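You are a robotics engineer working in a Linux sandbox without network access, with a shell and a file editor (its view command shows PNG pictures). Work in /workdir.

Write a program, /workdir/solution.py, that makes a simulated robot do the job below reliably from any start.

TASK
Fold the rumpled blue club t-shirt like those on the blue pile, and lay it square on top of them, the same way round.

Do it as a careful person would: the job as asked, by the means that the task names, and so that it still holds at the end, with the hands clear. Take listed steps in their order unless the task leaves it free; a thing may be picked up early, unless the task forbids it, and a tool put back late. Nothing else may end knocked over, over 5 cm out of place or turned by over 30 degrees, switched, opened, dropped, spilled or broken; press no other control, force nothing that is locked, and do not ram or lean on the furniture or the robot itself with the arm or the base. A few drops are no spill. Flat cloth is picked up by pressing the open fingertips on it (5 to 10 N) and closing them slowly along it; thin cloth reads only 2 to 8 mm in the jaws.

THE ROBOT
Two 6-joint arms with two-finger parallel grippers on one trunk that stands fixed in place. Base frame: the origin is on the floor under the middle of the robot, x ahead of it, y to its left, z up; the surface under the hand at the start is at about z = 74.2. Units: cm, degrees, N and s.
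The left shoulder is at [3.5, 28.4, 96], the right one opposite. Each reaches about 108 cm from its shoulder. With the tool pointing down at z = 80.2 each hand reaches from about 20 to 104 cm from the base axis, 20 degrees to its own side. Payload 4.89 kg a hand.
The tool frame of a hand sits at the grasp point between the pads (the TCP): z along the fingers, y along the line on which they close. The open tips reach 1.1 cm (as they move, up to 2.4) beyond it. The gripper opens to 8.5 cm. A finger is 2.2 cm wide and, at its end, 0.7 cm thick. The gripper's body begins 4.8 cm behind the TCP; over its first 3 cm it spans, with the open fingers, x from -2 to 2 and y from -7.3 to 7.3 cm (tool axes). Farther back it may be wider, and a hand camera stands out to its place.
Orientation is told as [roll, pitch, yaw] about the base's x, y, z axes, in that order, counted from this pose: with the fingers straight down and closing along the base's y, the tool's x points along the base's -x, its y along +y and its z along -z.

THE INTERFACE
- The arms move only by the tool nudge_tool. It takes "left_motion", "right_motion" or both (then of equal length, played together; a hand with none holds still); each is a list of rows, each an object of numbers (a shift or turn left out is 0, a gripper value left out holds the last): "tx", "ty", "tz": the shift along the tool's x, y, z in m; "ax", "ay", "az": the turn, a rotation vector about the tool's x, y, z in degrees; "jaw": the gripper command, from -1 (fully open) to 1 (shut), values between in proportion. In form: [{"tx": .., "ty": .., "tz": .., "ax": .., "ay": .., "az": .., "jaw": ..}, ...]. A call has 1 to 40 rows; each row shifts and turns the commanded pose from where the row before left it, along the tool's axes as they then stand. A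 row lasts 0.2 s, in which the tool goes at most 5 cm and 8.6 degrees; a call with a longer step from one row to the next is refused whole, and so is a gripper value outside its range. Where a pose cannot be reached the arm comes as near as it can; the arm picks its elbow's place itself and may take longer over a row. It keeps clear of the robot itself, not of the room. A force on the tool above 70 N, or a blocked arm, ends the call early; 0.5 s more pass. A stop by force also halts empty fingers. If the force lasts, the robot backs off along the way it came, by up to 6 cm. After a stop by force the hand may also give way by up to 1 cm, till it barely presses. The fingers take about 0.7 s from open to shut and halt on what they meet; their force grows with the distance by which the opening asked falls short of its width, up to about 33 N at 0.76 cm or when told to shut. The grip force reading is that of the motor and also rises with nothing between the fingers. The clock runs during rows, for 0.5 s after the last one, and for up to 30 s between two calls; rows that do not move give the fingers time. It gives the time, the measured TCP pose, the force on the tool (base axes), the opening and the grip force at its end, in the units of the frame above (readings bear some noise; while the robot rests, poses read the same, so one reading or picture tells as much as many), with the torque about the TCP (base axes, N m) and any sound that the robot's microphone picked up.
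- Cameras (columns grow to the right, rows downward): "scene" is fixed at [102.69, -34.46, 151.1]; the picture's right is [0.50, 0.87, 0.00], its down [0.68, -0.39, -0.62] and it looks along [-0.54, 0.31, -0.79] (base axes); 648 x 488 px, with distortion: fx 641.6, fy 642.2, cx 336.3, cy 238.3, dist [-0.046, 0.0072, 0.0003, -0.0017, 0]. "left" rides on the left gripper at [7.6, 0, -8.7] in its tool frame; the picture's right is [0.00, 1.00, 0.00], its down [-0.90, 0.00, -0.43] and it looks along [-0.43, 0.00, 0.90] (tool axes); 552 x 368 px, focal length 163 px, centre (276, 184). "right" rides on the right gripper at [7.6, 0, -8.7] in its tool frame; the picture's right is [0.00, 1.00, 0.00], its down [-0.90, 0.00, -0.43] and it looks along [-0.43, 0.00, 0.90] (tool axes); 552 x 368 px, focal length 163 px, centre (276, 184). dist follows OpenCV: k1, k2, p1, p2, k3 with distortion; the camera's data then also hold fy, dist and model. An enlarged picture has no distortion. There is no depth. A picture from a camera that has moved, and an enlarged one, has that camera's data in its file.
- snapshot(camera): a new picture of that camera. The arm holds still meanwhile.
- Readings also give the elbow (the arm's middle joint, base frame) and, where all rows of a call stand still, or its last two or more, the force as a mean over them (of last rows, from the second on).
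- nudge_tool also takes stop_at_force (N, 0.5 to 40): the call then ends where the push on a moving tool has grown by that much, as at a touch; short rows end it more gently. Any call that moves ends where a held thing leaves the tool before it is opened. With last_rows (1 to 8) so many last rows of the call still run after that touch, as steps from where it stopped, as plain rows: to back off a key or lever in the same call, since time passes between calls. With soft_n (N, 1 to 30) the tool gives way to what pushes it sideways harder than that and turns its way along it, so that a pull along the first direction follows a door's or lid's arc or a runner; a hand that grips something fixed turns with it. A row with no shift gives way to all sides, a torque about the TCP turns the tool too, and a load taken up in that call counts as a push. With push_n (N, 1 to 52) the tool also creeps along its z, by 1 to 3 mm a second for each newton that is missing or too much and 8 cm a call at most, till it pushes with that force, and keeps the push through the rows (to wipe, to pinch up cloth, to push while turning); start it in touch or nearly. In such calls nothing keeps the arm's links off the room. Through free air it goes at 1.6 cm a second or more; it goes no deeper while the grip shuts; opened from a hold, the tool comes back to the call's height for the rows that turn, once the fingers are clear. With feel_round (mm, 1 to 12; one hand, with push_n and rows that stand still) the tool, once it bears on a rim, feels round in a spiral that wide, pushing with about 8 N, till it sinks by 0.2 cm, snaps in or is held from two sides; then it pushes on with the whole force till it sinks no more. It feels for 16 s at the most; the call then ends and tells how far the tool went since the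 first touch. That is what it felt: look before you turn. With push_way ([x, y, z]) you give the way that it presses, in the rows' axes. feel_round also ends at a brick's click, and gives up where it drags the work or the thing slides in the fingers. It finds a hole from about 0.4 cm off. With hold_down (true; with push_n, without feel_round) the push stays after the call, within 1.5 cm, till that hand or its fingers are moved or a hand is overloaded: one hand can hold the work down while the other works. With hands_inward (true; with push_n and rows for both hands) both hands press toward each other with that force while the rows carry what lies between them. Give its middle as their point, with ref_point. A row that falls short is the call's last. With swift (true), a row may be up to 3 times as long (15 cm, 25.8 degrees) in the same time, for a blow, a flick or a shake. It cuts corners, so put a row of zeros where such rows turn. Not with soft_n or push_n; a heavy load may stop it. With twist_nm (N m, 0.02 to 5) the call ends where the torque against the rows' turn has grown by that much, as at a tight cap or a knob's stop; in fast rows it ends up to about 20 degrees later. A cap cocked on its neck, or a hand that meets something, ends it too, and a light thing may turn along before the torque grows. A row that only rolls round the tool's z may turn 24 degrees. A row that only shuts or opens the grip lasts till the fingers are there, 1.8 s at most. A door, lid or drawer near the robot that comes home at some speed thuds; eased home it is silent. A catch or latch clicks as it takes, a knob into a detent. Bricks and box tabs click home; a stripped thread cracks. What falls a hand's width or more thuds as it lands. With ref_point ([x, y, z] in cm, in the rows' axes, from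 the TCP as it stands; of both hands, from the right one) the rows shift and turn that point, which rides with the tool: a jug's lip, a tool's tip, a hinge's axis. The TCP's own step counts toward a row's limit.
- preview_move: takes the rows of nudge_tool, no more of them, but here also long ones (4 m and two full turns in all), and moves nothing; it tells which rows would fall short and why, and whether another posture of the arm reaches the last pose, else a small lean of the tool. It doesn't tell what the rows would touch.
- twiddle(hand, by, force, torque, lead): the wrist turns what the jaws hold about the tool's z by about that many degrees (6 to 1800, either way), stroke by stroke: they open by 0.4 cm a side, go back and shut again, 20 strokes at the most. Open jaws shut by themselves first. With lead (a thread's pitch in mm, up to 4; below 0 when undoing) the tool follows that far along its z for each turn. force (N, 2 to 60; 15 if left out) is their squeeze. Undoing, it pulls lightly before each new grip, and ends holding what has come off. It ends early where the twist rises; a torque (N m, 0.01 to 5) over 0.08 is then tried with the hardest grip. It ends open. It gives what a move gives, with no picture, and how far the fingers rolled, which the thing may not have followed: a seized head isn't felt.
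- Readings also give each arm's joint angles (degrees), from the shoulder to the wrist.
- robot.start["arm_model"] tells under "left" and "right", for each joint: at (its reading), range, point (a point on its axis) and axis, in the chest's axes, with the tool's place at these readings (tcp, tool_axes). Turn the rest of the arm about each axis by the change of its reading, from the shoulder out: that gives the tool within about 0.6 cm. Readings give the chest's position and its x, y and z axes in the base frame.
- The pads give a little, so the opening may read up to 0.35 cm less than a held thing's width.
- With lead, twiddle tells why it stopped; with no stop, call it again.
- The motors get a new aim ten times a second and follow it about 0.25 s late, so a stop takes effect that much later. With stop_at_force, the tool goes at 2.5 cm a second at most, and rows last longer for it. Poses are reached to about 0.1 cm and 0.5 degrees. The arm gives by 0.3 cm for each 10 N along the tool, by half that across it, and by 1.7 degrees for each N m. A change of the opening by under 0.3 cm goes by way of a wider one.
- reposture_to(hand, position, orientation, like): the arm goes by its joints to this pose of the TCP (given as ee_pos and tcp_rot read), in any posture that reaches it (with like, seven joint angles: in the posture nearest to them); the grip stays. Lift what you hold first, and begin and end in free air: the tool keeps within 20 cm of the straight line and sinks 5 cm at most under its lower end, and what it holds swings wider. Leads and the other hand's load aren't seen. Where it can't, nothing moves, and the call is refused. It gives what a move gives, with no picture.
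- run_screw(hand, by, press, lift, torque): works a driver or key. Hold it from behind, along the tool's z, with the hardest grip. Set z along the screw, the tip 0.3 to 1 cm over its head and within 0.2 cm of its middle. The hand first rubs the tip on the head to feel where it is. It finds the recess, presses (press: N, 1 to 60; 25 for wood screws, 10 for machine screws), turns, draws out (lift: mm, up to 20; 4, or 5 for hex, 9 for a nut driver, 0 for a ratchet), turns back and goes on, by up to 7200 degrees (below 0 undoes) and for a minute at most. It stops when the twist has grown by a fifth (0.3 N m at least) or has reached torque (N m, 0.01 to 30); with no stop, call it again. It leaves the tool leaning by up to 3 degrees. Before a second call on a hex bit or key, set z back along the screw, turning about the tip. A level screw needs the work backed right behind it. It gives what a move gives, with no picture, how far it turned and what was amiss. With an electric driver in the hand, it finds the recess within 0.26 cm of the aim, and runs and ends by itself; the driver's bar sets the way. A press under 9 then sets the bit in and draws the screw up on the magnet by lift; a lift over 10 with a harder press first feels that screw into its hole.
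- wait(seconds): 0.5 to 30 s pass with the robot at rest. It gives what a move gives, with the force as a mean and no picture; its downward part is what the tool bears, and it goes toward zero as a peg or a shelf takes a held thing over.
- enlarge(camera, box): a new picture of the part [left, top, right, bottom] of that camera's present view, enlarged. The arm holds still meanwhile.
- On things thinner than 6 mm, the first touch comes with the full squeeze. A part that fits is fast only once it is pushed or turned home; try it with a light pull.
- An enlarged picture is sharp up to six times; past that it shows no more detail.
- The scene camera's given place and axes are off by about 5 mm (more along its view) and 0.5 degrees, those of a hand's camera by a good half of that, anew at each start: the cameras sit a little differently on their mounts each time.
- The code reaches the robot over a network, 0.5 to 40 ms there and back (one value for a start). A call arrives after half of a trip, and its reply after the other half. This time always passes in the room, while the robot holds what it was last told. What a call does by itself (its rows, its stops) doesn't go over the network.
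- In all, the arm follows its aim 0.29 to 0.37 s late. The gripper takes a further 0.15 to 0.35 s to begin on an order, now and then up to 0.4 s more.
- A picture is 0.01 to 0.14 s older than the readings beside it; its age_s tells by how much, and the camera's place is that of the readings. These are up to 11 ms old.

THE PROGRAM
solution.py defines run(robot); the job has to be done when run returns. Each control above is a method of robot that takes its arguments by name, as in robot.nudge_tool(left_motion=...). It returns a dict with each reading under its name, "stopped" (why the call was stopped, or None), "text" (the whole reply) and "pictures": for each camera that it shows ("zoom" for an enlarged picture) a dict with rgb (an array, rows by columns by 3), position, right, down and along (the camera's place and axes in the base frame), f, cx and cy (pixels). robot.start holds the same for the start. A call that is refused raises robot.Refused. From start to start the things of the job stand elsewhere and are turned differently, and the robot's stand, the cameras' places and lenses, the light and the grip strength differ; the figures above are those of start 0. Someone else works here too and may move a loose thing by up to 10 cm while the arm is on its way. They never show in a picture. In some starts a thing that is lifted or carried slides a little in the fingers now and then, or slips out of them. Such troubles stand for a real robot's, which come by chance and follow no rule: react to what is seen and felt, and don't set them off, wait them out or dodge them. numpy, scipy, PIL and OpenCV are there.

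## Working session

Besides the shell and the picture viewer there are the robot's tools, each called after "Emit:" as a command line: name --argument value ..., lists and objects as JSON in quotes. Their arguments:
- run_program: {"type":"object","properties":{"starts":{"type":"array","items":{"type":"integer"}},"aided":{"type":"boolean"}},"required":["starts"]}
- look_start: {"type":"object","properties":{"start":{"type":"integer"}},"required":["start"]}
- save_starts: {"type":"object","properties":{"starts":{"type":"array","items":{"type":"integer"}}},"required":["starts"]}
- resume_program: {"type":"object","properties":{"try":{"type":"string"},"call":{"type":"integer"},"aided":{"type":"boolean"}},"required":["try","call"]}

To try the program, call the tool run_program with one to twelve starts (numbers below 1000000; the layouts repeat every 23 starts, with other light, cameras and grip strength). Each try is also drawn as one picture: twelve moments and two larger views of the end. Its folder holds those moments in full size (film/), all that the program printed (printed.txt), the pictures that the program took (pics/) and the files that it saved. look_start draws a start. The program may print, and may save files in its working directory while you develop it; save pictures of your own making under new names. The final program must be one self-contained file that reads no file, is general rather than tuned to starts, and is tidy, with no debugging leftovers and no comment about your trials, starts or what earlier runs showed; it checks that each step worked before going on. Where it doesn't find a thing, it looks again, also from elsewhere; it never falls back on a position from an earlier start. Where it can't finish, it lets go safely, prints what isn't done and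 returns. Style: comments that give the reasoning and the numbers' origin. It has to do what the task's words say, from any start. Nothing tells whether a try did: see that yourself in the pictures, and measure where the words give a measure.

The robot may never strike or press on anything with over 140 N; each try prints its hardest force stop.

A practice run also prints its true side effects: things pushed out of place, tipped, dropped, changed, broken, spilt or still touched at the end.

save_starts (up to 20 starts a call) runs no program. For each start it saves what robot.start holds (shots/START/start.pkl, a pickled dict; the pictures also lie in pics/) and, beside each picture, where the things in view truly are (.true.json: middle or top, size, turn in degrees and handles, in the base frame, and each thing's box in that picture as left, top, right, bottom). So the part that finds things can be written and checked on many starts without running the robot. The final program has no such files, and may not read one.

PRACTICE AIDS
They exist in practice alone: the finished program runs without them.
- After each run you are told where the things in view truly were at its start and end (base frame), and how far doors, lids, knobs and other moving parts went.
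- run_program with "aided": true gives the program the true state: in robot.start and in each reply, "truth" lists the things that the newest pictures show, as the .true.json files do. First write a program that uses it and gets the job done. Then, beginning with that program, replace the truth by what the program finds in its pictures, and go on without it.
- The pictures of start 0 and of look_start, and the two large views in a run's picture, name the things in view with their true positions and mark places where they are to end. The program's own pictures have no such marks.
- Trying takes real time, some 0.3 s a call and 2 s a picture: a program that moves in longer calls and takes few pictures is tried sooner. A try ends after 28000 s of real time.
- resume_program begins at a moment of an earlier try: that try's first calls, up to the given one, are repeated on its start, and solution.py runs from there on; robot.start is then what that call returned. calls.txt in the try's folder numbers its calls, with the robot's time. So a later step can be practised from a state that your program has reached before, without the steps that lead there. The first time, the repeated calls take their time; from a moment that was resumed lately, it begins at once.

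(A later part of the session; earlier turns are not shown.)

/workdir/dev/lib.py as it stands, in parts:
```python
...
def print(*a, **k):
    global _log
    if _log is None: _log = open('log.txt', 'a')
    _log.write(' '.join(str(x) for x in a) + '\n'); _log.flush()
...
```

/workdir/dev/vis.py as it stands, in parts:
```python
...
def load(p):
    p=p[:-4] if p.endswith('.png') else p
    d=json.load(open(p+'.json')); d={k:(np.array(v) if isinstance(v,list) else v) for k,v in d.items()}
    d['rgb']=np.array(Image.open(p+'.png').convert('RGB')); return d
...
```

```bash
cd /workdir; ls; ls dev runs; cat solution.py; wc -l dev/*.py
```

```text
dev
pics
runs
shots
solution.py
start0
dev:
__pycache__
col.py
exp.py
grid.py
lib.py
m.png
mont.py
reach.py
sheet.py
sheet0.png
sheet1.png
sheet2.png
sheet3.png
sheet4.png
t.py
vis.py

runs:
002_start1
004_start0
005_start10
005_start11
005_start18
005_start7
006_start10
006_start16
006_start18
006_start30
006_start33
006_start39
006_start41
006_start53
006_start62
006_start64
006_start7
006_start76
007_start10
007_start11
007_start16
007_start18
007_start30
007_start33
007_start34
007_start39
007_start41
007_start53
007_start56
007_start7
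import sys; sys.path.insert(0,'/workdir/dev')
from exp import *
from lib import print
def run(robot):
    E = Exp(robot); A = E.A; T = E.T; s = E.no
    t = truth(robot.start['truth'], 'club')[0]; c = V(*t['centre']); K = np.array(t['corners'])
    i = [7, 10, 16, 18, 11, 30, 33, 39, 41, 34, 53, 56].index(s)
    first = 'ab'[i % 2]; sh = [None, V(0,0,-12), V(12,0,0)][(i // 2) % 3]; cycles = 1 if (first == 'a' and i < 6) else 2
    print('variant', first, sh, cycles)
    k = 'abcd'.index(first); d = K[k] - c; d[2] = 0; d = unit(d)
    A.go(dict(left=([55, 35, 108], [0,0,0])))
    g = (K[k] - (1.2 if first == 'a' else 2.0)*d, fold_yaw(d))
    for cyc in range(cycles):
        E.pinch(dict(right=g), w=3 if first == 'a' or cyc else 4)
        p = A.cmd['right'][0]
        A.go(dict(right=(.7*p + .3*T(22, -40, 0) + [0,0,45],), step=5, sq=1), dict(right=(T(22, -44, 130 if sh is not None else 124), [0,0,0]), step=5), tag='lift')
        if sh is not None: E.shake(['right'], sh)
        A.go(dict(right=(T(22, -47, 118),), step=5), dict(right=(T(22, -36, 100),), step=5), dict(right=(T(22, -20, 82),), step=5), dict(right=(T(22, -3, 77.5),), step=5), tag='lay')
        E.release(['right'])
        P = E.top()
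        g = extreme(P, V(0, -1))
    E.pinch(dict(right=g, left=extreme(P, V(0, 1))), w=3)
    D = np.linalg.norm(A.cmd['left'][0] - A.cmd['right'][0]); print('D', D)
    two = lambda u, z, **k: dict(left=(T(u, -26 + D/2, z), [0,0,0]), right=(T(u, -26 - D/2, z), [0,0,0]), **k)
    A.go(two(20, 100, step=5, sq=1), two(14, 124, step=5), tag='lift')
    A.go(dict(left=(T(14, -26 + D/2 + 5, 124),), right=(T(14, -26 - D/2 - 5, 124),)), stop_at_force=3, tag='stretch')
    D = np.linalg.norm(A.cmd['left'][0] - A.cmd['right'][0]) - 1; print('D', D)
    A.go(two(14, 124))
    if sh is not None: E.shake(['left', 'right'], sh)
    A.snap('scene'); A.snap('right')
    A.go(two(4, 112, step=5), two(14, 96), two(24, 84), two(36, 77.5), tag='lay')
    E.release(['left', 'right'])
    E.top('top9')
   25 dev/col.py
   37 dev/exp.py
   18 dev/grid.py
  120 dev/lib.py
   17 dev/mont.py
   30 dev/reach.py
   26 dev/sheet.py
   15 dev/t.py
   26 dev/vis.py
  314 total
```

```bash
cd /workdir; cat dev/lib.py dev/exp.py dev/vis.py dev/col.py dev/reach.py dev/grid.py dev/mont.py
```

```text
import time, os, re
import numpy as np
from scipy.spatial.transform import Rotation as Rot

_log = None
def print(*a, **k):
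    global _log
    if _log is None: _log = open('log.txt', 'a')
    _log.write(' '.join(str(x) for x in a) + '\n'); _log.flush()
R0 = np.diag([-1.0, 1.0, -1.0])
def rot(rpy): return Rot.from_euler('xyz', rpy, degrees=True).as_matrix() @ R0
def V(*a): return np.array(a, float)
def jaw(w): return float(np.clip(1 - 2 * w / 8.5, -1, 1))
def tip(w): return 2.4 - (5.668 - np.sqrt(5.7**2 - (w / 2 - .6)**2))
def look_rot(z, xhint):
    z = np.array(z, float); z /= np.linalg.norm(z)
    x = np.array(xhint, float); x -= z * (x @ z); x /= np.linalg.norm(x)
    return np.stack([x, np.cross(z, x), z], 1)
def start_no():
    m = re.search(r'start(\d+)', os.getcwd()); return int(m.group(1)) if m else -1

class Arms:
    def __init__(s, robot):
        s.robot = robot; s.r = robot.start; s.t0 = time.time()
        s.cmd = {h: s.pose(h) for h in ('left', 'right')}
        s.w = {h: (0 if s.r[h+'_grasp_force'] > 5 else s.r[h+'_grip_width']) for h in ('left', 'right')}
    def pose(s, h):
        return np.array(s.r[h+'_ee_pos'], float), rot(s.r[h+'_tcp_rot'])
    def log(s, tag):
        r = s.r
        print(f"[{r['time_s']:6.1f} real {time.time()-s.t0:6.0f}] {tag} stop={r['stopped']}", ' | '.join(
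            f"{h[0]} {r[h+'_ee_pos']} {r[h+'_tcp_rot']} F{r[h+'_wrist_force']} w{r[h+'_grip_width']} g{r[h+'_grasp_force']}" for h in ('left', 'right')), flush=True)
    def go(s, *legs, tag='', step=4.0, turn=8.0, **kw):
        """each leg: dict(left=(p,R,w), right=(p,R,w), n=rows or step=cm per row); None keeps"""
        hands = [h for h in ('left', 'right') if any(h in l for l in legs)]
        rows = {h: [] for h in hands}
        for l in legs:
            tg = {}; n = l.get('n', 1)
            for h in hands:
                t = tuple(l.get(h, ())) + (None,) * 3
                p0, Q0 = s.cmd[h]
                p = p0 if t[0] is None else np.array(t[0], float)
                Q = Q0 if t[1] is None else (rot(t[1]) if np.ndim(t[1]) == 1 else t[1])
                w = s.w[h] if t[2] is None else t[2]
                rv = Rot.from_matrix(Q0.T @ Q).as_rotvec()
                n = max(n, int(np.ceil(np.linalg.norm(p - p0) / l.get('step', step) - 1e-6)), int(np.ceil(np.degrees(np.linalg.norm(rv)) / l.get('turn', turn) - 1e-6)))
                tg[h] = p, Q, w, rv
            for h, (p, Q, w, rv) in tg.items():
                p0, R = s.cmd[h]
                for i in range(n):
                    t = R.T @ (p - p0) / n / 100; a = np.degrees(rv) / n
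                    row = dict(tx=t[0], ty=t[1], tz=t[2], ax=a[0], ay=a[1], az=a[2])
                    if w != s.w[h] or (w == 0 and l.get('sq')): row['jaw'] = jaw(s.w[h] + (w - s.w[h]) * (i + 1) / n)
                    rows[h].append({k: round(float(v), 6) for k, v in row.items()})
                    R = R @ Rot.from_rotvec(rv / n).as_matrix()
                s.cmd[h] = p, Q; s.w[h] = w
        N = len(rows[hands[0]])
        for i in range(0, N, 40):
            s.r = s.robot.nudge_tool(**{h + '_motion': rows[h][i:i+40] for h in hands}, **kw)
            s.log(f'{tag} n={N}')
            x = [l for l in s.r['text'].split('\n') if not re.match('(left|right|chest|time)[_ ]', l)]
            if x: print('    text', x)
            if s.r['stopped']: break
        if s.r['stopped'] or 'push_n' in kw:
            for h in hands: s.cmd[h] = s.pose(h)
        for h in hands:
            e = s.pose(h)[0] - s.cmd[h][0]
            if np.linalg.norm(e) > .5: print('    off', h, e.round(2))
        return s.r
    def snap(s, cam, box=None):
        r = s.robot.snapshot(camera=cam) if box is None else s.robot.enlarge(camera=cam, box=[int(b) for b in box])
        s.truth = r.get('truth')
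        return list(r['pictures'].values())[0]
def truth(r, name):
    return [t for t in r if name in t['name']]

J1 = {'left': V(6, 42, 96), 'right': V(6, -42, 96)}
SIDE = {'left': 1, 'right': -1}
def unit(v): v = np.array(v, float); return v / np.linalg.norm(v)
def ik(h, p, R):
    """joint angles (deg), and stretch (cm of 81.7)"""
    s = SIDE[h]; z = R[:, 2]; W = p - 24.2 * z - J1[h]
    r = np.hypot(W[0], W[1])
    if r < 14: return None
    phi = np.arctan2(W[1], W[0]) + s * np.arcsin(13.4 / r)
    ex = V(np.cos(phi), np.sin(phi), 0); ey = V(-np.sin(phi), np.cos(phi), 0)
    a5 = np.cross(z, ey); q5 = np.degrees(np.arccos(np.clip(-s * z @ ey, -1, 1)))
    if np.linalg.norm(a5) < 1e-3: return None
    a5 = unit(a5); w1 = W - 10 * a5; x, zz = w1 @ ex, w1[2]; d = np.hypot(x, zz)
    c3 = np.clip((d * d - 42.5**2 - 39.2**2) / (2 * 42.5 * 39.2), -1, 1); q3 = np.arccos(c3)
    q2 = np.arctan2(x, zz) - np.arctan2(39.2 * np.sin(q3), 42.5 + 39.2 * c3)
    q4 = q2 + q3 + np.arctan2(a5[2], a5 @ ex)
    q6 = s * np.arctan2(-np.cross(a5, -R[:, 0]) @ z, a5 @ -R[:, 0])
    return np.array([np.degrees(-s * phi), np.degrees(q2), np.degrees(q3), np.degrees(q4), q5, np.degrees(q6), d])
def aim(cam, target, xhint):
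    R = look_rot(np.array(target, float) - cam, xhint)
    return np.array(cam, float) - R @ V(7.6, 0, -8.7), R
def lean(h, p, yaw, lim=79.0, tmax=50):
    """tool down with this yaw, leaned about the closing axis as little as reach allows"""
    for t in sorted(range(-tmax, tmax + 1, 2), key=abs):
        R = rot([0, t, yaw]); q = ik(h, np.array(p, float), R)
        if q is not None and q[6] < lim: return R
    return None
def outward(h, p, yaw, lim=79.0):
    d = np.array(p, float) - J1[h]; ax = unit([-d[1], d[0], 0])
    for t in range(0, 91, 2):
        R = Rot.from_rotvec(-np.radians(t) * ax).as_matrix() @ rot([0, 0, yaw]); q = ik(h, np.array(p, float), R)
        if q is not None and q[6] < lim: return R
    return R

import cv2
from vis import project, top
def blue(rgb):
    f = rgb.astype(np.float32); r, g, b = f[..., 0], f[..., 1], f[..., 2]
    return (b > 1.55 * r + 4) & (b > 1.22 * g + 2)
def zoom_box(cam, P, pad=4):
    uv = project(cam, P); lo = np.nanmin(uv, 0) - pad; hi = np.nanmax(uv, 0) + pad
    return [max(lo[0], 0), max(lo[1], 0), min(hi[0], 552), min(hi[1], 368)]
def hand_cam(p, R):
    return dict(position=p + R @ V(7.6, 0, -8.7), right=R @ V(0, 1, 0), down=R @ V(-.9025, 0, -.4308), along=R @ V(-.4308, 0, .9025), f=162.8, cx=276, cy=184)
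from lib import *
from lib import print
from PIL import Image
def fold_yaw(d): return (np.degrees(np.arctan2(d[1], d[0])) + 90) % 180 - 90
class Exp:
    def __init__(s, robot, O=None):
        s.A = Arms(robot); s.no = start_no(); s.k = 0
        s.O = O if O is not None else {7: V(27, -11.4, 0), 16: V(27, -11.4, 0), 18: V(27, -11.4, 0), 10: V(32, -6.4, 0), 11: V(32, -6.4, 0), 13: V(37, 8.7, 0), 0: V(37,-21.3,0)}[s.no % 23]
    def T(s, u, v, z): return s.O + [u, v, z]
    def pinch(s, pts, w=4, z=76.6, lift=4, nclose=5):
        A = s.A
        A.go({h: ([p[0], p[1], 84], lean(h, V(p[0], p[1], 84), yaw), w) for h, (p, yaw) in pts.items()}, tag='above')
        at = lambda z, w=None, **k: dict({h: ([p[0], p[1], z], None, w) for h, (p, yaw) in pts.items()}, **k)
        A.go(at(78), at(z, n=2), at(z + .05, 0, n=nclose), at(z + .15, n=4, sq=1), at(z + lift, n=2, sq=1), tag='pinch')
    def release(s, hs, w=4):
        A = s.A
        A.go({h: (A.cmd[h][0] + [0, 0, .1], None, w) for h in hs}, dict({h: (A.cmd[h][0] + [0, 0, .3],) for h in hs}, n=3), {h: (A.cmd[h][0] + [0, 0, 12],) for h in hs}, tag='release')
    def shake(s, hs, d, times=3):
        A = s.A; legs = []
        for i in range(times):
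            legs += [dict({h: (A.cmd[h][0] + d,) for h in hs}, step=15), dict({h: (A.cmd[h][0],) for h in hs}, step=15)]
        A.go(*legs, swift=True, tag='shake')
    def top(s, name=None):
        A = s.A; T = s.T; O = s.O; s.k += 1; name = name or f'top{s.k}'
        A.go(dict(right=(T(20, -26, 118), [0,0,0], 8.5), left=([55, 35, 108], [0,0,0], 4), step=5), tag='view')
        cam = hand_cam(*A.pose('right'))
        pic = A.snap('right', zoom_box(cam, [T(u, v, 74.2) for u in (-4, 50) for v in (6, -58)]))
        x0, x1, y0, y1 = O[0]-6, O[0]+54, O[1]-62, O[1]+8
        im = top(pic, x0, x1, y0, y1, z=74.8); Image.fromarray(im).save(name + '.png')
        m = blue(top(pic, x0, x1, y0, y1, z=74.8, grid=False)); m[:, :int(7.5*8)] &= (np.arange(m.shape[0]) < 27*8)[:, None]
        n, lab, st, _ = cv2.connectedComponentsWithStats(cv2.morphologyEx(m.astype(np.uint8), cv2.MORPH_OPEN, np.ones((5,5))))
        i, j = np.nonzero(lab == 1 + np.argmax(st[1:, 4]))
        print(name, 'area', len(i)/64)
        return np.stack([x1 - i/8, y1 - j/8], 1)
def extreme(P, d, r=3.5):
    q = P[np.argmax(P @ d)]; near = P[np.linalg.norm(P - q, axis=1) < r].mean(0)
    return near, fold_yaw(q - near)
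import json, numpy as np, cv2
from PIL import Image
def load(p):
    p=p[:-4] if p.endswith('.png') else p
    d=json.load(open(p+'.json')); d={k:(np.array(v) if isinstance(v,list) else v) for k,v in d.items()}
    d['rgb']=np.array(Image.open(p+'.png').convert('RGB')); return d
def project(c,P):
    P=np.asarray(P,float)-c['position']
    z=P@c['along']; z=np.where(z>0.5,z,np.nan); x=P@c['right']/z; y=P@c['down']/z
    if 'dist' in c:
        k1,k2,p1,p2,k3=c['dist']; r2=x*x+y*y; g=1+r2*(k1+r2*(k2+r2*k3))
        x,y=x*g+2*p1*x*y+p2*(r2+2*x*x),y*g+p1*(r2+2*y*y)+2*p2*x*y
    return np.stack([c['cx']+c['f']*x,c['cy']+c.get('fy',c['f'])*y],-1)
def top(c,x0,x1,y0,y1,z=74.2,s=8,grid=True):
    # picture: up = +x, left = +y
    X,Y=np.meshgrid(x1-(np.arange(int((x1-x0)*s))+.5)/s,y1-(np.arange(int((y1-y0)*s))+.5)/s,indexing='ij')
    uv=np.nan_to_num(project(c,np.stack([X,Y,np.full_like(X,z)],-1)),nan=-99).astype(np.float32)
    im=cv2.remap(c['rgb'],uv[...,0]-.5,uv[...,1]-.5,cv2.INTER_CUBIC)
    if grid:
        for x in range(int(np.ceil(x0/10))*10,int(x1)+1,10):
            r=int((x1-x)*s); cv2.putText(im,str(x),(2,r+4),0,.4,(255,255,0),1)
            for y in range(int(np.ceil(y0/10))*10,int(y1)+1,10):
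                cv2.drawMarker(im,(int((y1-y)*s),r),(255,0,0),cv2.MARKER_CROSS,7)
        for y in range(int(np.ceil(y0/10))*10,int(y1)+1,10):
            cv2.putText(im,str(y),(int((y1-y)*s)-10,im.shape[0]-4),0,.4,(255,255,0),1)
    return im
import sys,json,pickle; sys.path.insert(0,'dev')
from vis import *
def frame(s):
    p=None
    for c in ['scene','right','left']:
        for t in json.load(open(f'shots/{s}/pics/000_{c}.true.json'))['things']:
            if t['name'].startswith('folded') and t['centre'][2]>77: p=t
            if 'club' in t['name']: h=t
    if p is None: p={'centre':[40,-1.3],'yaw':-89}
    a=np.radians(p['yaw']+89); R=np.array([[np.cos(a),-np.sin(a)],[np.sin(a),np.cos(a)]])
    return np.array(p['centre'][:2])-R@[13,10.1],R,h
if __name__=='__main__':
  out={k:[] for k in ('mat','pile','table','heap','print')}
  for s in range(25):
    O,R,h=frame(s); d=pickle.load(open(f'shots/{s}/start.pkl','rb'))
    for c,pic in d['pictures'].items():
        v={}
        for k,(u0,u1,v0,v1,z) in dict(mat=(5,20,-20,-5,74.2),pile=(16,21,3,17,78),table=(-2,0,-20,20,74),print=(5,8,7,13,78)).items():
            U,Vv=np.meshgrid(np.linspace(u0,u1,12),np.linspace(v0,v1,12)); P=np.c_[np.c_[U.ravel(),Vv.ravel()]@R.T+O,np.full(144,z)]
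            uv=project(pic,P); H,W=pic['rgb'].shape[:2]; ok=(uv[:,0]>0)&(uv[:,0]<W-1)&(uv[:,1]>0)&(uv[:,1]<(H-1 if c=='scene' else 205))
            if ok.mean()>.7: v[k]=np.median(pic['rgb'][uv[ok,1].astype(int),uv[ok,0].astype(int)],0)
        uv=project(pic,np.array(h['centre'])+[0,0,2])
        if 3<uv[0]<W-4 and 3<uv[1]<(H-4 if c=='scene' else 200): v['heap']=np.median(pic['rgb'][int(uv[1])-3:int(uv[1])+4,int(uv[0])-3:int(uv[0])+4].reshape(-1,3),0)
        for k,x in v.items(): out[k].append([np.log((x[0]+2)/(x[1]+2)),np.log((x[2]+2)/(x[1]+2)),x[1]])
  for k,x in out.items(): print(k,len(x),'\n',np.percentile(x,[0,5,50,95,100],axis=0).T.round(2))
import json, numpy as np, cv2
from PIL import Image
L={}
for s in range(23):
    p=None
    for c in ['scene','right','left']:
        for t in json.load(open(f'shots/{s}/pics/000_{c}.true.json'))['things']:
            if t['name'].startswith('folded') and t['centre'][2]>77: p=t
    if p is None: p={'centre':[40,-1.3],'yaw':-89}
    yaw=np.radians(p['yaw']+89); R=np.array([[np.cos(yaw),np.sin(yaw)],[-np.sin(yaw),np.cos(yaw)]])
    f=lambda q:R@(np.array(q)-p['centre'][:2])+[13,10.1]
    L.setdefault((tuple(f([0,0]).round()),round(np.degrees(yaw))),[f([6,42]),f([6,-42]),f([0,0]),[]])[3].append(s)
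ims=[]
for k,(l,r,b,ss) in sorted(L.items(),key=lambda kv:(kv[0][1],kv[0][0][1],kv[0][0][0])):
    print(k,ss,l.round(),r.round())
    S=2.2; im=np.full((330,380,3),255,np.uint8)
    P=lambda u,v:(int((90-v)*S),int((80-u)*S))
    cv2.rectangle(im,P(-2.5,24.6),P(80,-82),(225,225,225),-1)
    cv2.rectangle(im,P(0,0),P(42.6,-55.7),(150,210,170),-1)
    cv2.rectangle(im,P(1.5,19.5),P(24.5,.6),(60,90,190),-1)
    cv2.rectangle(im,P(46,-19),P(60,-35),(220,200,0),-1)
    cv2.rectangle(im,P(47,-42),P(59,-57),(220,0,0),-1)
    for q,c in ((l,(255,0,255)),(r,(0,0,0))):
        cv2.circle(im,P(*q),5,c,-1)
        cv2.circle(im,P(*q),int(91*S),c,2); cv2.circle(im,P(*q),int(104*S),c,1)
    cv2.line(im,P(*l),P(*r),(90,90,90),2)
    cv2.putText(im,str(ss),(4,322),0,.6,(255,0,0),2); im[0]=0; im[:,0]=0
    ims.append(im)
while len(ims)%4: ims.append(ims[0]*0)
Image.fromarray(np.vstack([np.hstack(ims[i:i+4]) for i in range(0,len(ims),4)])).save('dev/m.png')
# grid.py RUN GLOB W [starts...] : one row per start
import sys, glob, re, numpy as np, cv2
from PIL import Image
run, pat, W = sys.argv[1], sys.argv[2], int(sys.argv[3]); per=int(sys.argv[4]) if len(sys.argv)>4 else 1
ds=sorted(glob.glob(f'runs/{run}_start*'), key=lambda d:int(re.search(r'start(\d+)',d).group(1)))
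if len(sys.argv)>5: ds=[d for s in sys.argv[5:] for d in ds if d.endswith('start'+s)]
rows=[]
for d in ds:
    fs=sorted(glob.glob(d+'/'+pat)); r=[]
    for f in fs:
        im=np.array(Image.open(f).convert('RGB')); im=cv2.resize(im,(W,int(im.shape[0]*W/im.shape[1])),interpolation=cv2.INTER_AREA)
        lab=d.split('start')[1]+' '+f.split('/')[-1][:-4]
        cv2.putText(im,lab,(4,14),0,0.45,(0,0,0),3);cv2.putText(im,lab,(4,14),0,0.45,(255,255,255),1); r.append(im)
    if r: H=max(a.shape[0] for a in r); rows.append(np.hstack([np.pad(a,((0,H-a.shape[0]),(0,0),(0,0))) for a in r]))
w=max(r.shape[1] for r in rows); h=max(r.shape[0] for r in rows)
rows=[np.pad(r,((0,h-r.shape[0]+2),(0,w-r.shape[1]+4),(0,0))) for r in rows]
while len(rows)%per: rows.append(rows[0]*0)
Image.fromarray(np.vstack([np.hstack(rows[i:i+per]) for i in range(0,len(rows),per)])).save('dev/m.png')
import sys, numpy as np, cv2
from PIL import Image
out=sys.argv[1]; cols=int(sys.argv[2]); W=int(sys.argv[3]); fs=sys.argv[4:]
ims=[]
for f in fs:
    im=np.array(Image.open(f).convert('RGB'))
    im=cv2.resize(im,(W,int(im.shape[0]*W/im.shape[1])),interpolation=cv2.INTER_AREA if W<im.shape[1] else cv2.INTER_CUBIC)
    p=f.split('/')
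    lab=(p[1] if p[0]=='runs' else '')+' '+p[-1][:-4]
    cv2.putText(im,lab,(4,14),0,0.45,(0,0,0),3);cv2.putText(im,lab,(4,14),0,0.45,(255,255,0),1)
    ims.append(im)
rows=[]
for i in range(0,len(ims),cols):
    r=ims[i:i+cols]; H=max(a.shape[0] for a in r)
    r=np.hstack([np.pad(a,((0,H-a.shape[0]),(0,0),(0,0))) for a in r])
    rows.append(np.pad(r,((0,0),(0,W*cols-r.shape[1]),(0,0))))
Image.fromarray(np.vstack(rows)).save(out)
```

```bash
cd /workdir; python3 dev/grid.py 007 'top*.png' 260 2; cp dev/m.png dev/m1.png; python3 dev/reach.py; cp dev/m.png dev/m2.png
```

```text
((np.float64(-37.0), np.float64(-9.0)), 0) [13] [-31.  33.] [-31. -51.]
((np.float64(-32.0), np.float64(6.0)), 0) [10, 11] [-26.  48.] [-26. -36.]
((np.float64(-27.0), np.float64(11.0)), 0) [7, 16, 18] [-21.  53.] [-21. -31.]
((np.float64(-37.0), np.float64(21.0)), 0) [0] [-31.  63.] [-31. -21.]
((np.float64(-42.0), np.float64(36.0)), 0) [2] [-36.  78.] [-36.  -6.]
((np.float64(-37.0), np.float64(36.0)), 0) [6] [-31.  78.] [-31.  -6.]
((np.float64(-37.0), np.float64(41.0)), 0) [4, 22] [-31.  83.] [-31.  -1.]
((np.float64(-32.0), np.float64(36.0)), 45) [19] [ 2. 62.] [-57.   2.]
((np.float64(-32.0), np.float64(41.0)), 45) [14] [ 2. 67.] [-57.   7.]
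((np.float64(-37.0), np.float64(46.0)), 45) [9, 15, 17] [-3. 72.] [-62.  12.]
((np.float64(-32.0), np.float64(46.0)), 45) [5, 21] [ 2. 72.] [-57.  12.]
((np.float64(-27.0), np.float64(46.0)), 45) [3, 8, 20] [ 7. 72.] [-52.  12.]
((np.float64(-22.0), np.float64(46.0)), 45) [1, 12] [12. 72.] [-47.  12.]
```

View /workdir/dev/m1.png

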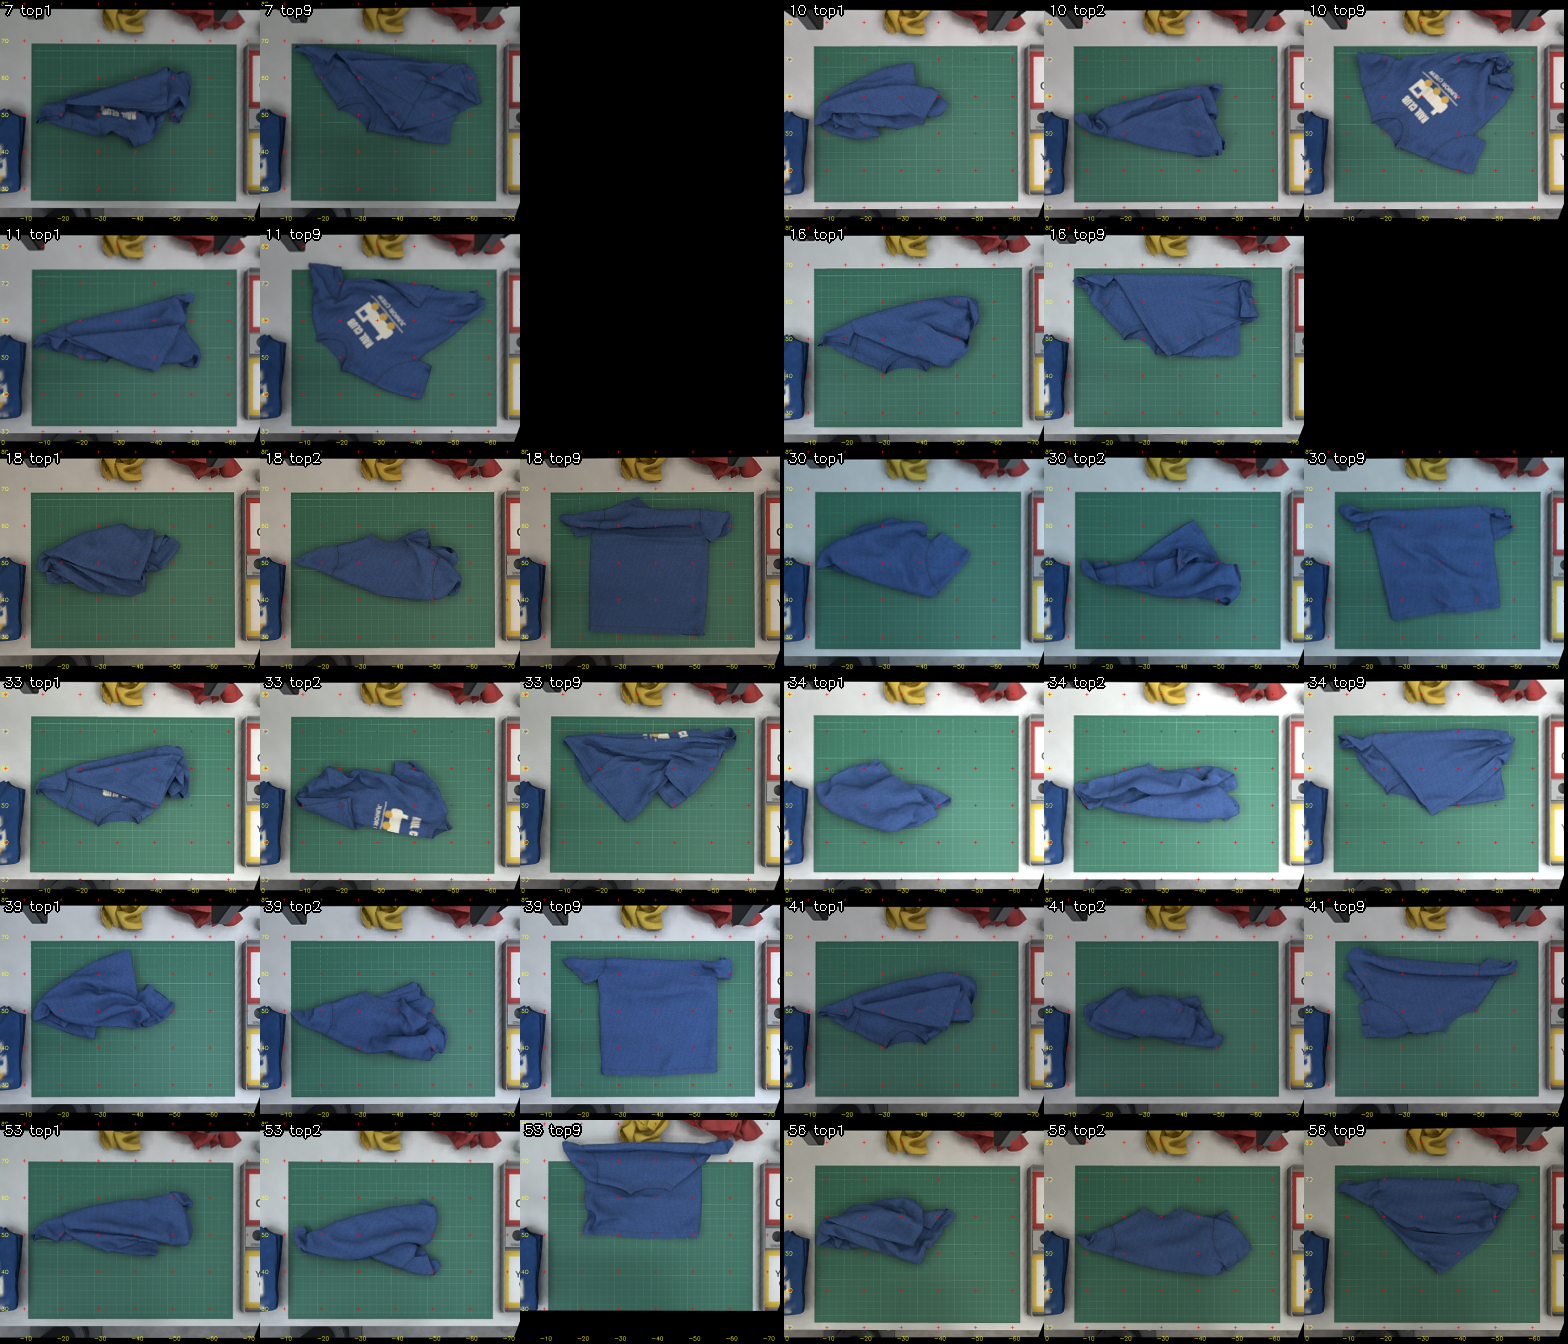

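View /workdir/dev/m2.png

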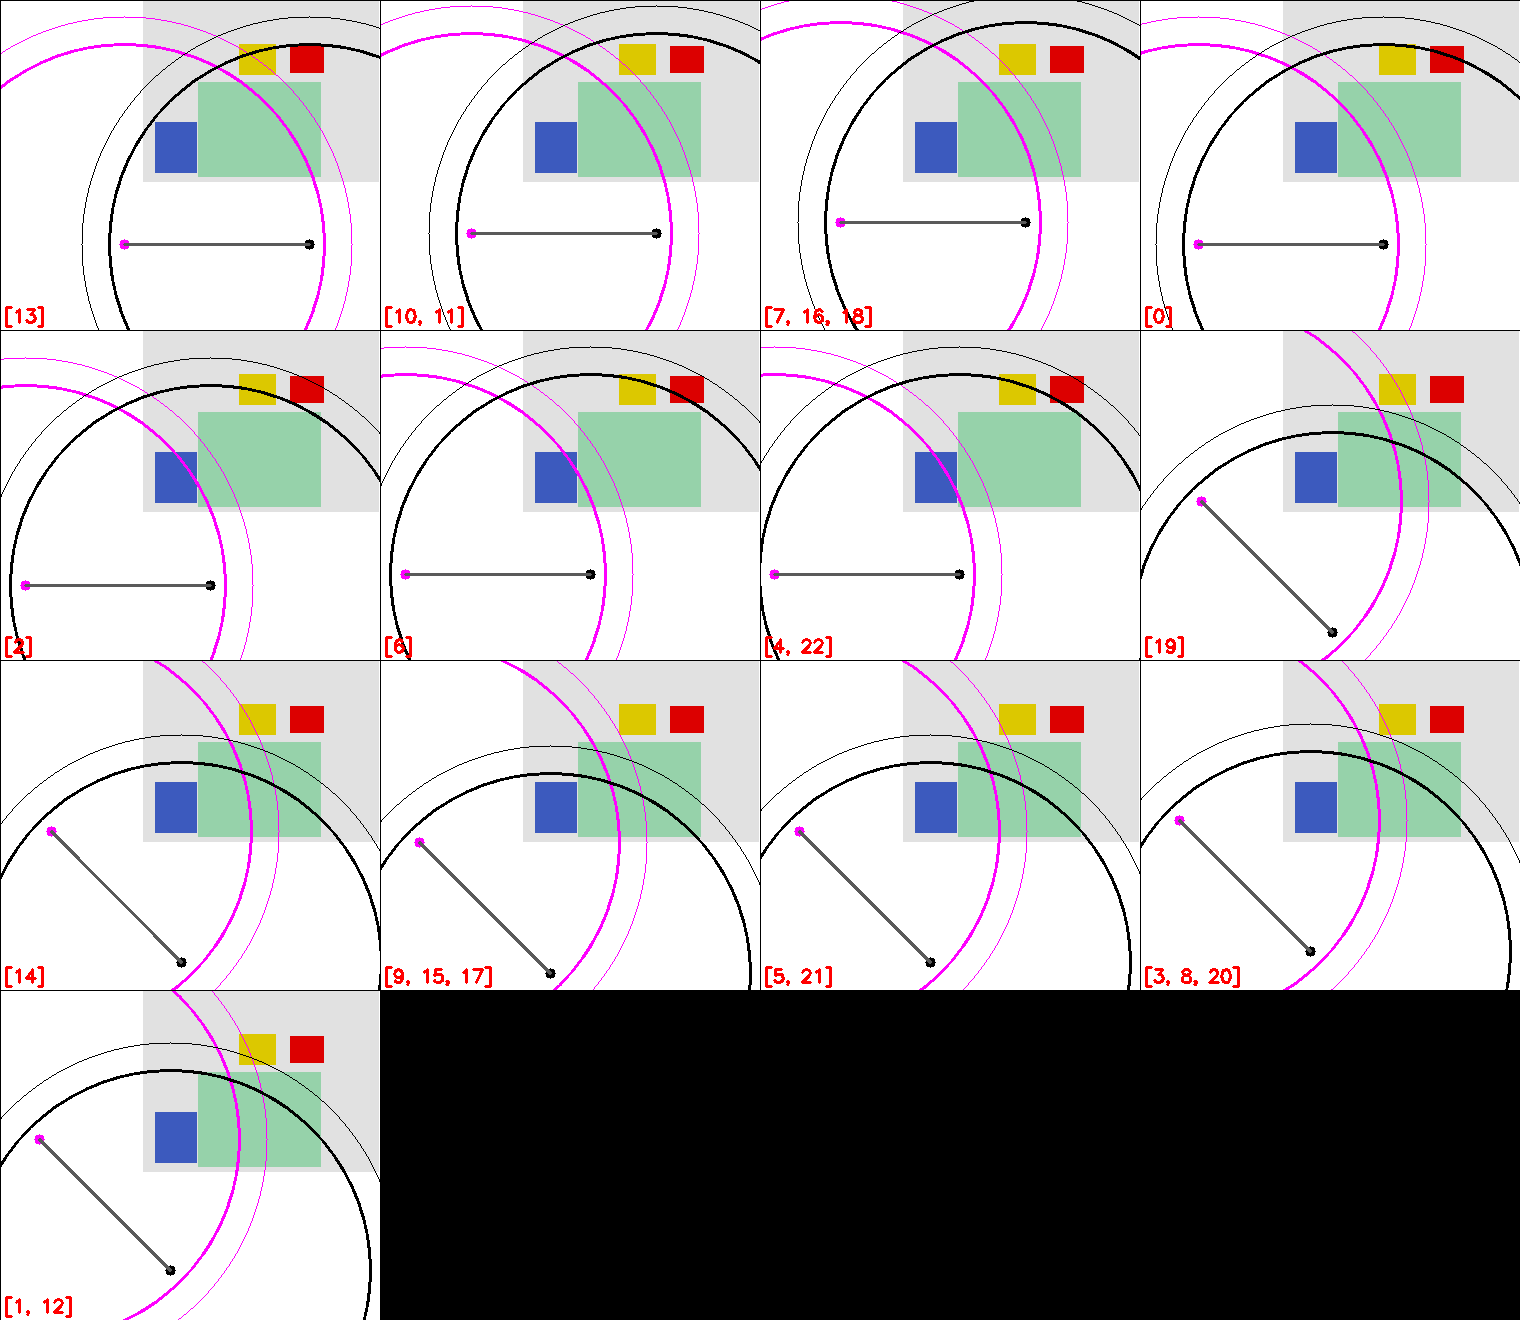

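View /workdir/start0/pics/000_scene.png

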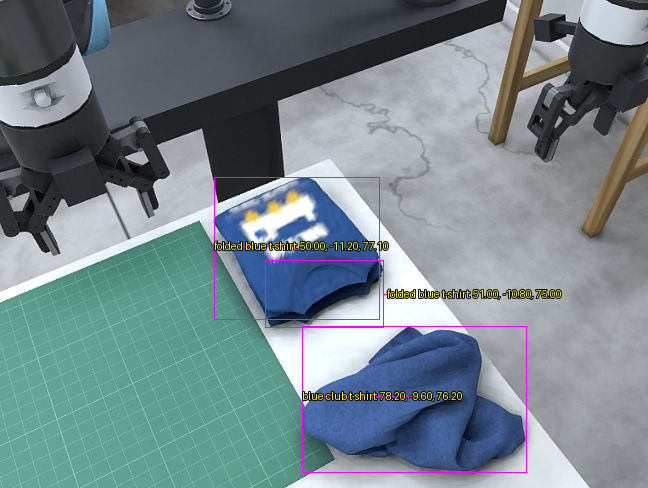

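```bash
cd /workdir; cat runs/007_start10/calls.txt | cut -c1-150 | tail -22; ls runs/007_start10 runs/007_start10/pics; tail -5 runs/007_start10/log.txt | cut -c1-330; python3 - <<'E'
import pickle
d=pickle.load(open('shots/10/start.pkl','rb'))
for j in d['arm_model']['right']['joints'] if 'joints' in d['arm_model']['right'] else d['arm_model']['right']: print(j)
E
python3 dev/mont.py dev/m.png 2 800 runs/007_start10/top9.png runs/007_start39/top9.png
```

```text
5 23.0 s nudge_tool
6 25.1 s nudge_tool
7 27.3 s nudge_tool
8 27.3 s enlarge
9 30.4 s nudge_tool
10 39.6 s nudge_tool
11 43.4 s nudge_tool
12 47.3 s nudge_tool
13 49.3 s nudge_tool
14 51.5 s nudge_tool
15 51.5 s enlarge
16 55.6 s nudge_tool
17 66.2 s nudge_tool
18 70.2 s nudge_tool
19 71.8 s nudge_tool
20 72.7 s nudge_tool
21 72.7 s snapshot
22 72.7 s snapshot
23 76.8 s nudge_tool
24 78.8 s nudge_tool
25 81.8 s nudge_tool
26 81.8 s enlarge
runs/007_start10:
calls.txt
film
film.png
log.txt
pics
printed.txt
solution.py
top1.png
top2.png
top9.png

runs/007_start10/pics:
000_left.json
000_left.png
000_right.json
000_right.png
000_scene.json
000_scene.png
010_zoom.json
010_zoom.png
020_zoom.json
020_zoom.png
029_scene.json
029_scene.png
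030_right.json
030_right.png
035_zoom.json
035_zoom.png
[  76.8 real    785] lay n=17 stop=None l [67.86, -12.37, 77.63] [-0.1, 0.1, 0.1] F[0.2, -3.0, -0.1] w0.42 g40.0 | r [68.07, -52.69, 77.83] [-0.3, 0.0, 0.1] F[-2.2, 3.4, 0.4] w0.71 g7.6
    off right [ 0.07 -0.41  0.33]
[  78.8 real    799] release n=7 stop=None l [68.0, -12.45, 89.56] [-0.1, 0.1, -0.3] F[1.0, -0.7, -0.9] w4.02 g0.0 | r [67.97, -52.73, 89.57] [-0.4, -0.3, -0.2] F[0.2, -0.1, 0.6] w4.01 g0.0
[  81.8 real    801] view n=11 stop=None l [55.12, 35.12, 108.0] [-0.2, 0.1, -0.3] F[0.7, 0.0, -0.1] w4.02 g0.0 | r [51.81, -32.71, 118.12] [-0.6, -0.4, -0.3] F[-0.6, 0.0, 0.1] w8.5 g0.1
top9 area 866.375
at
range
point
axis
slides
tcp
tool_axes
```

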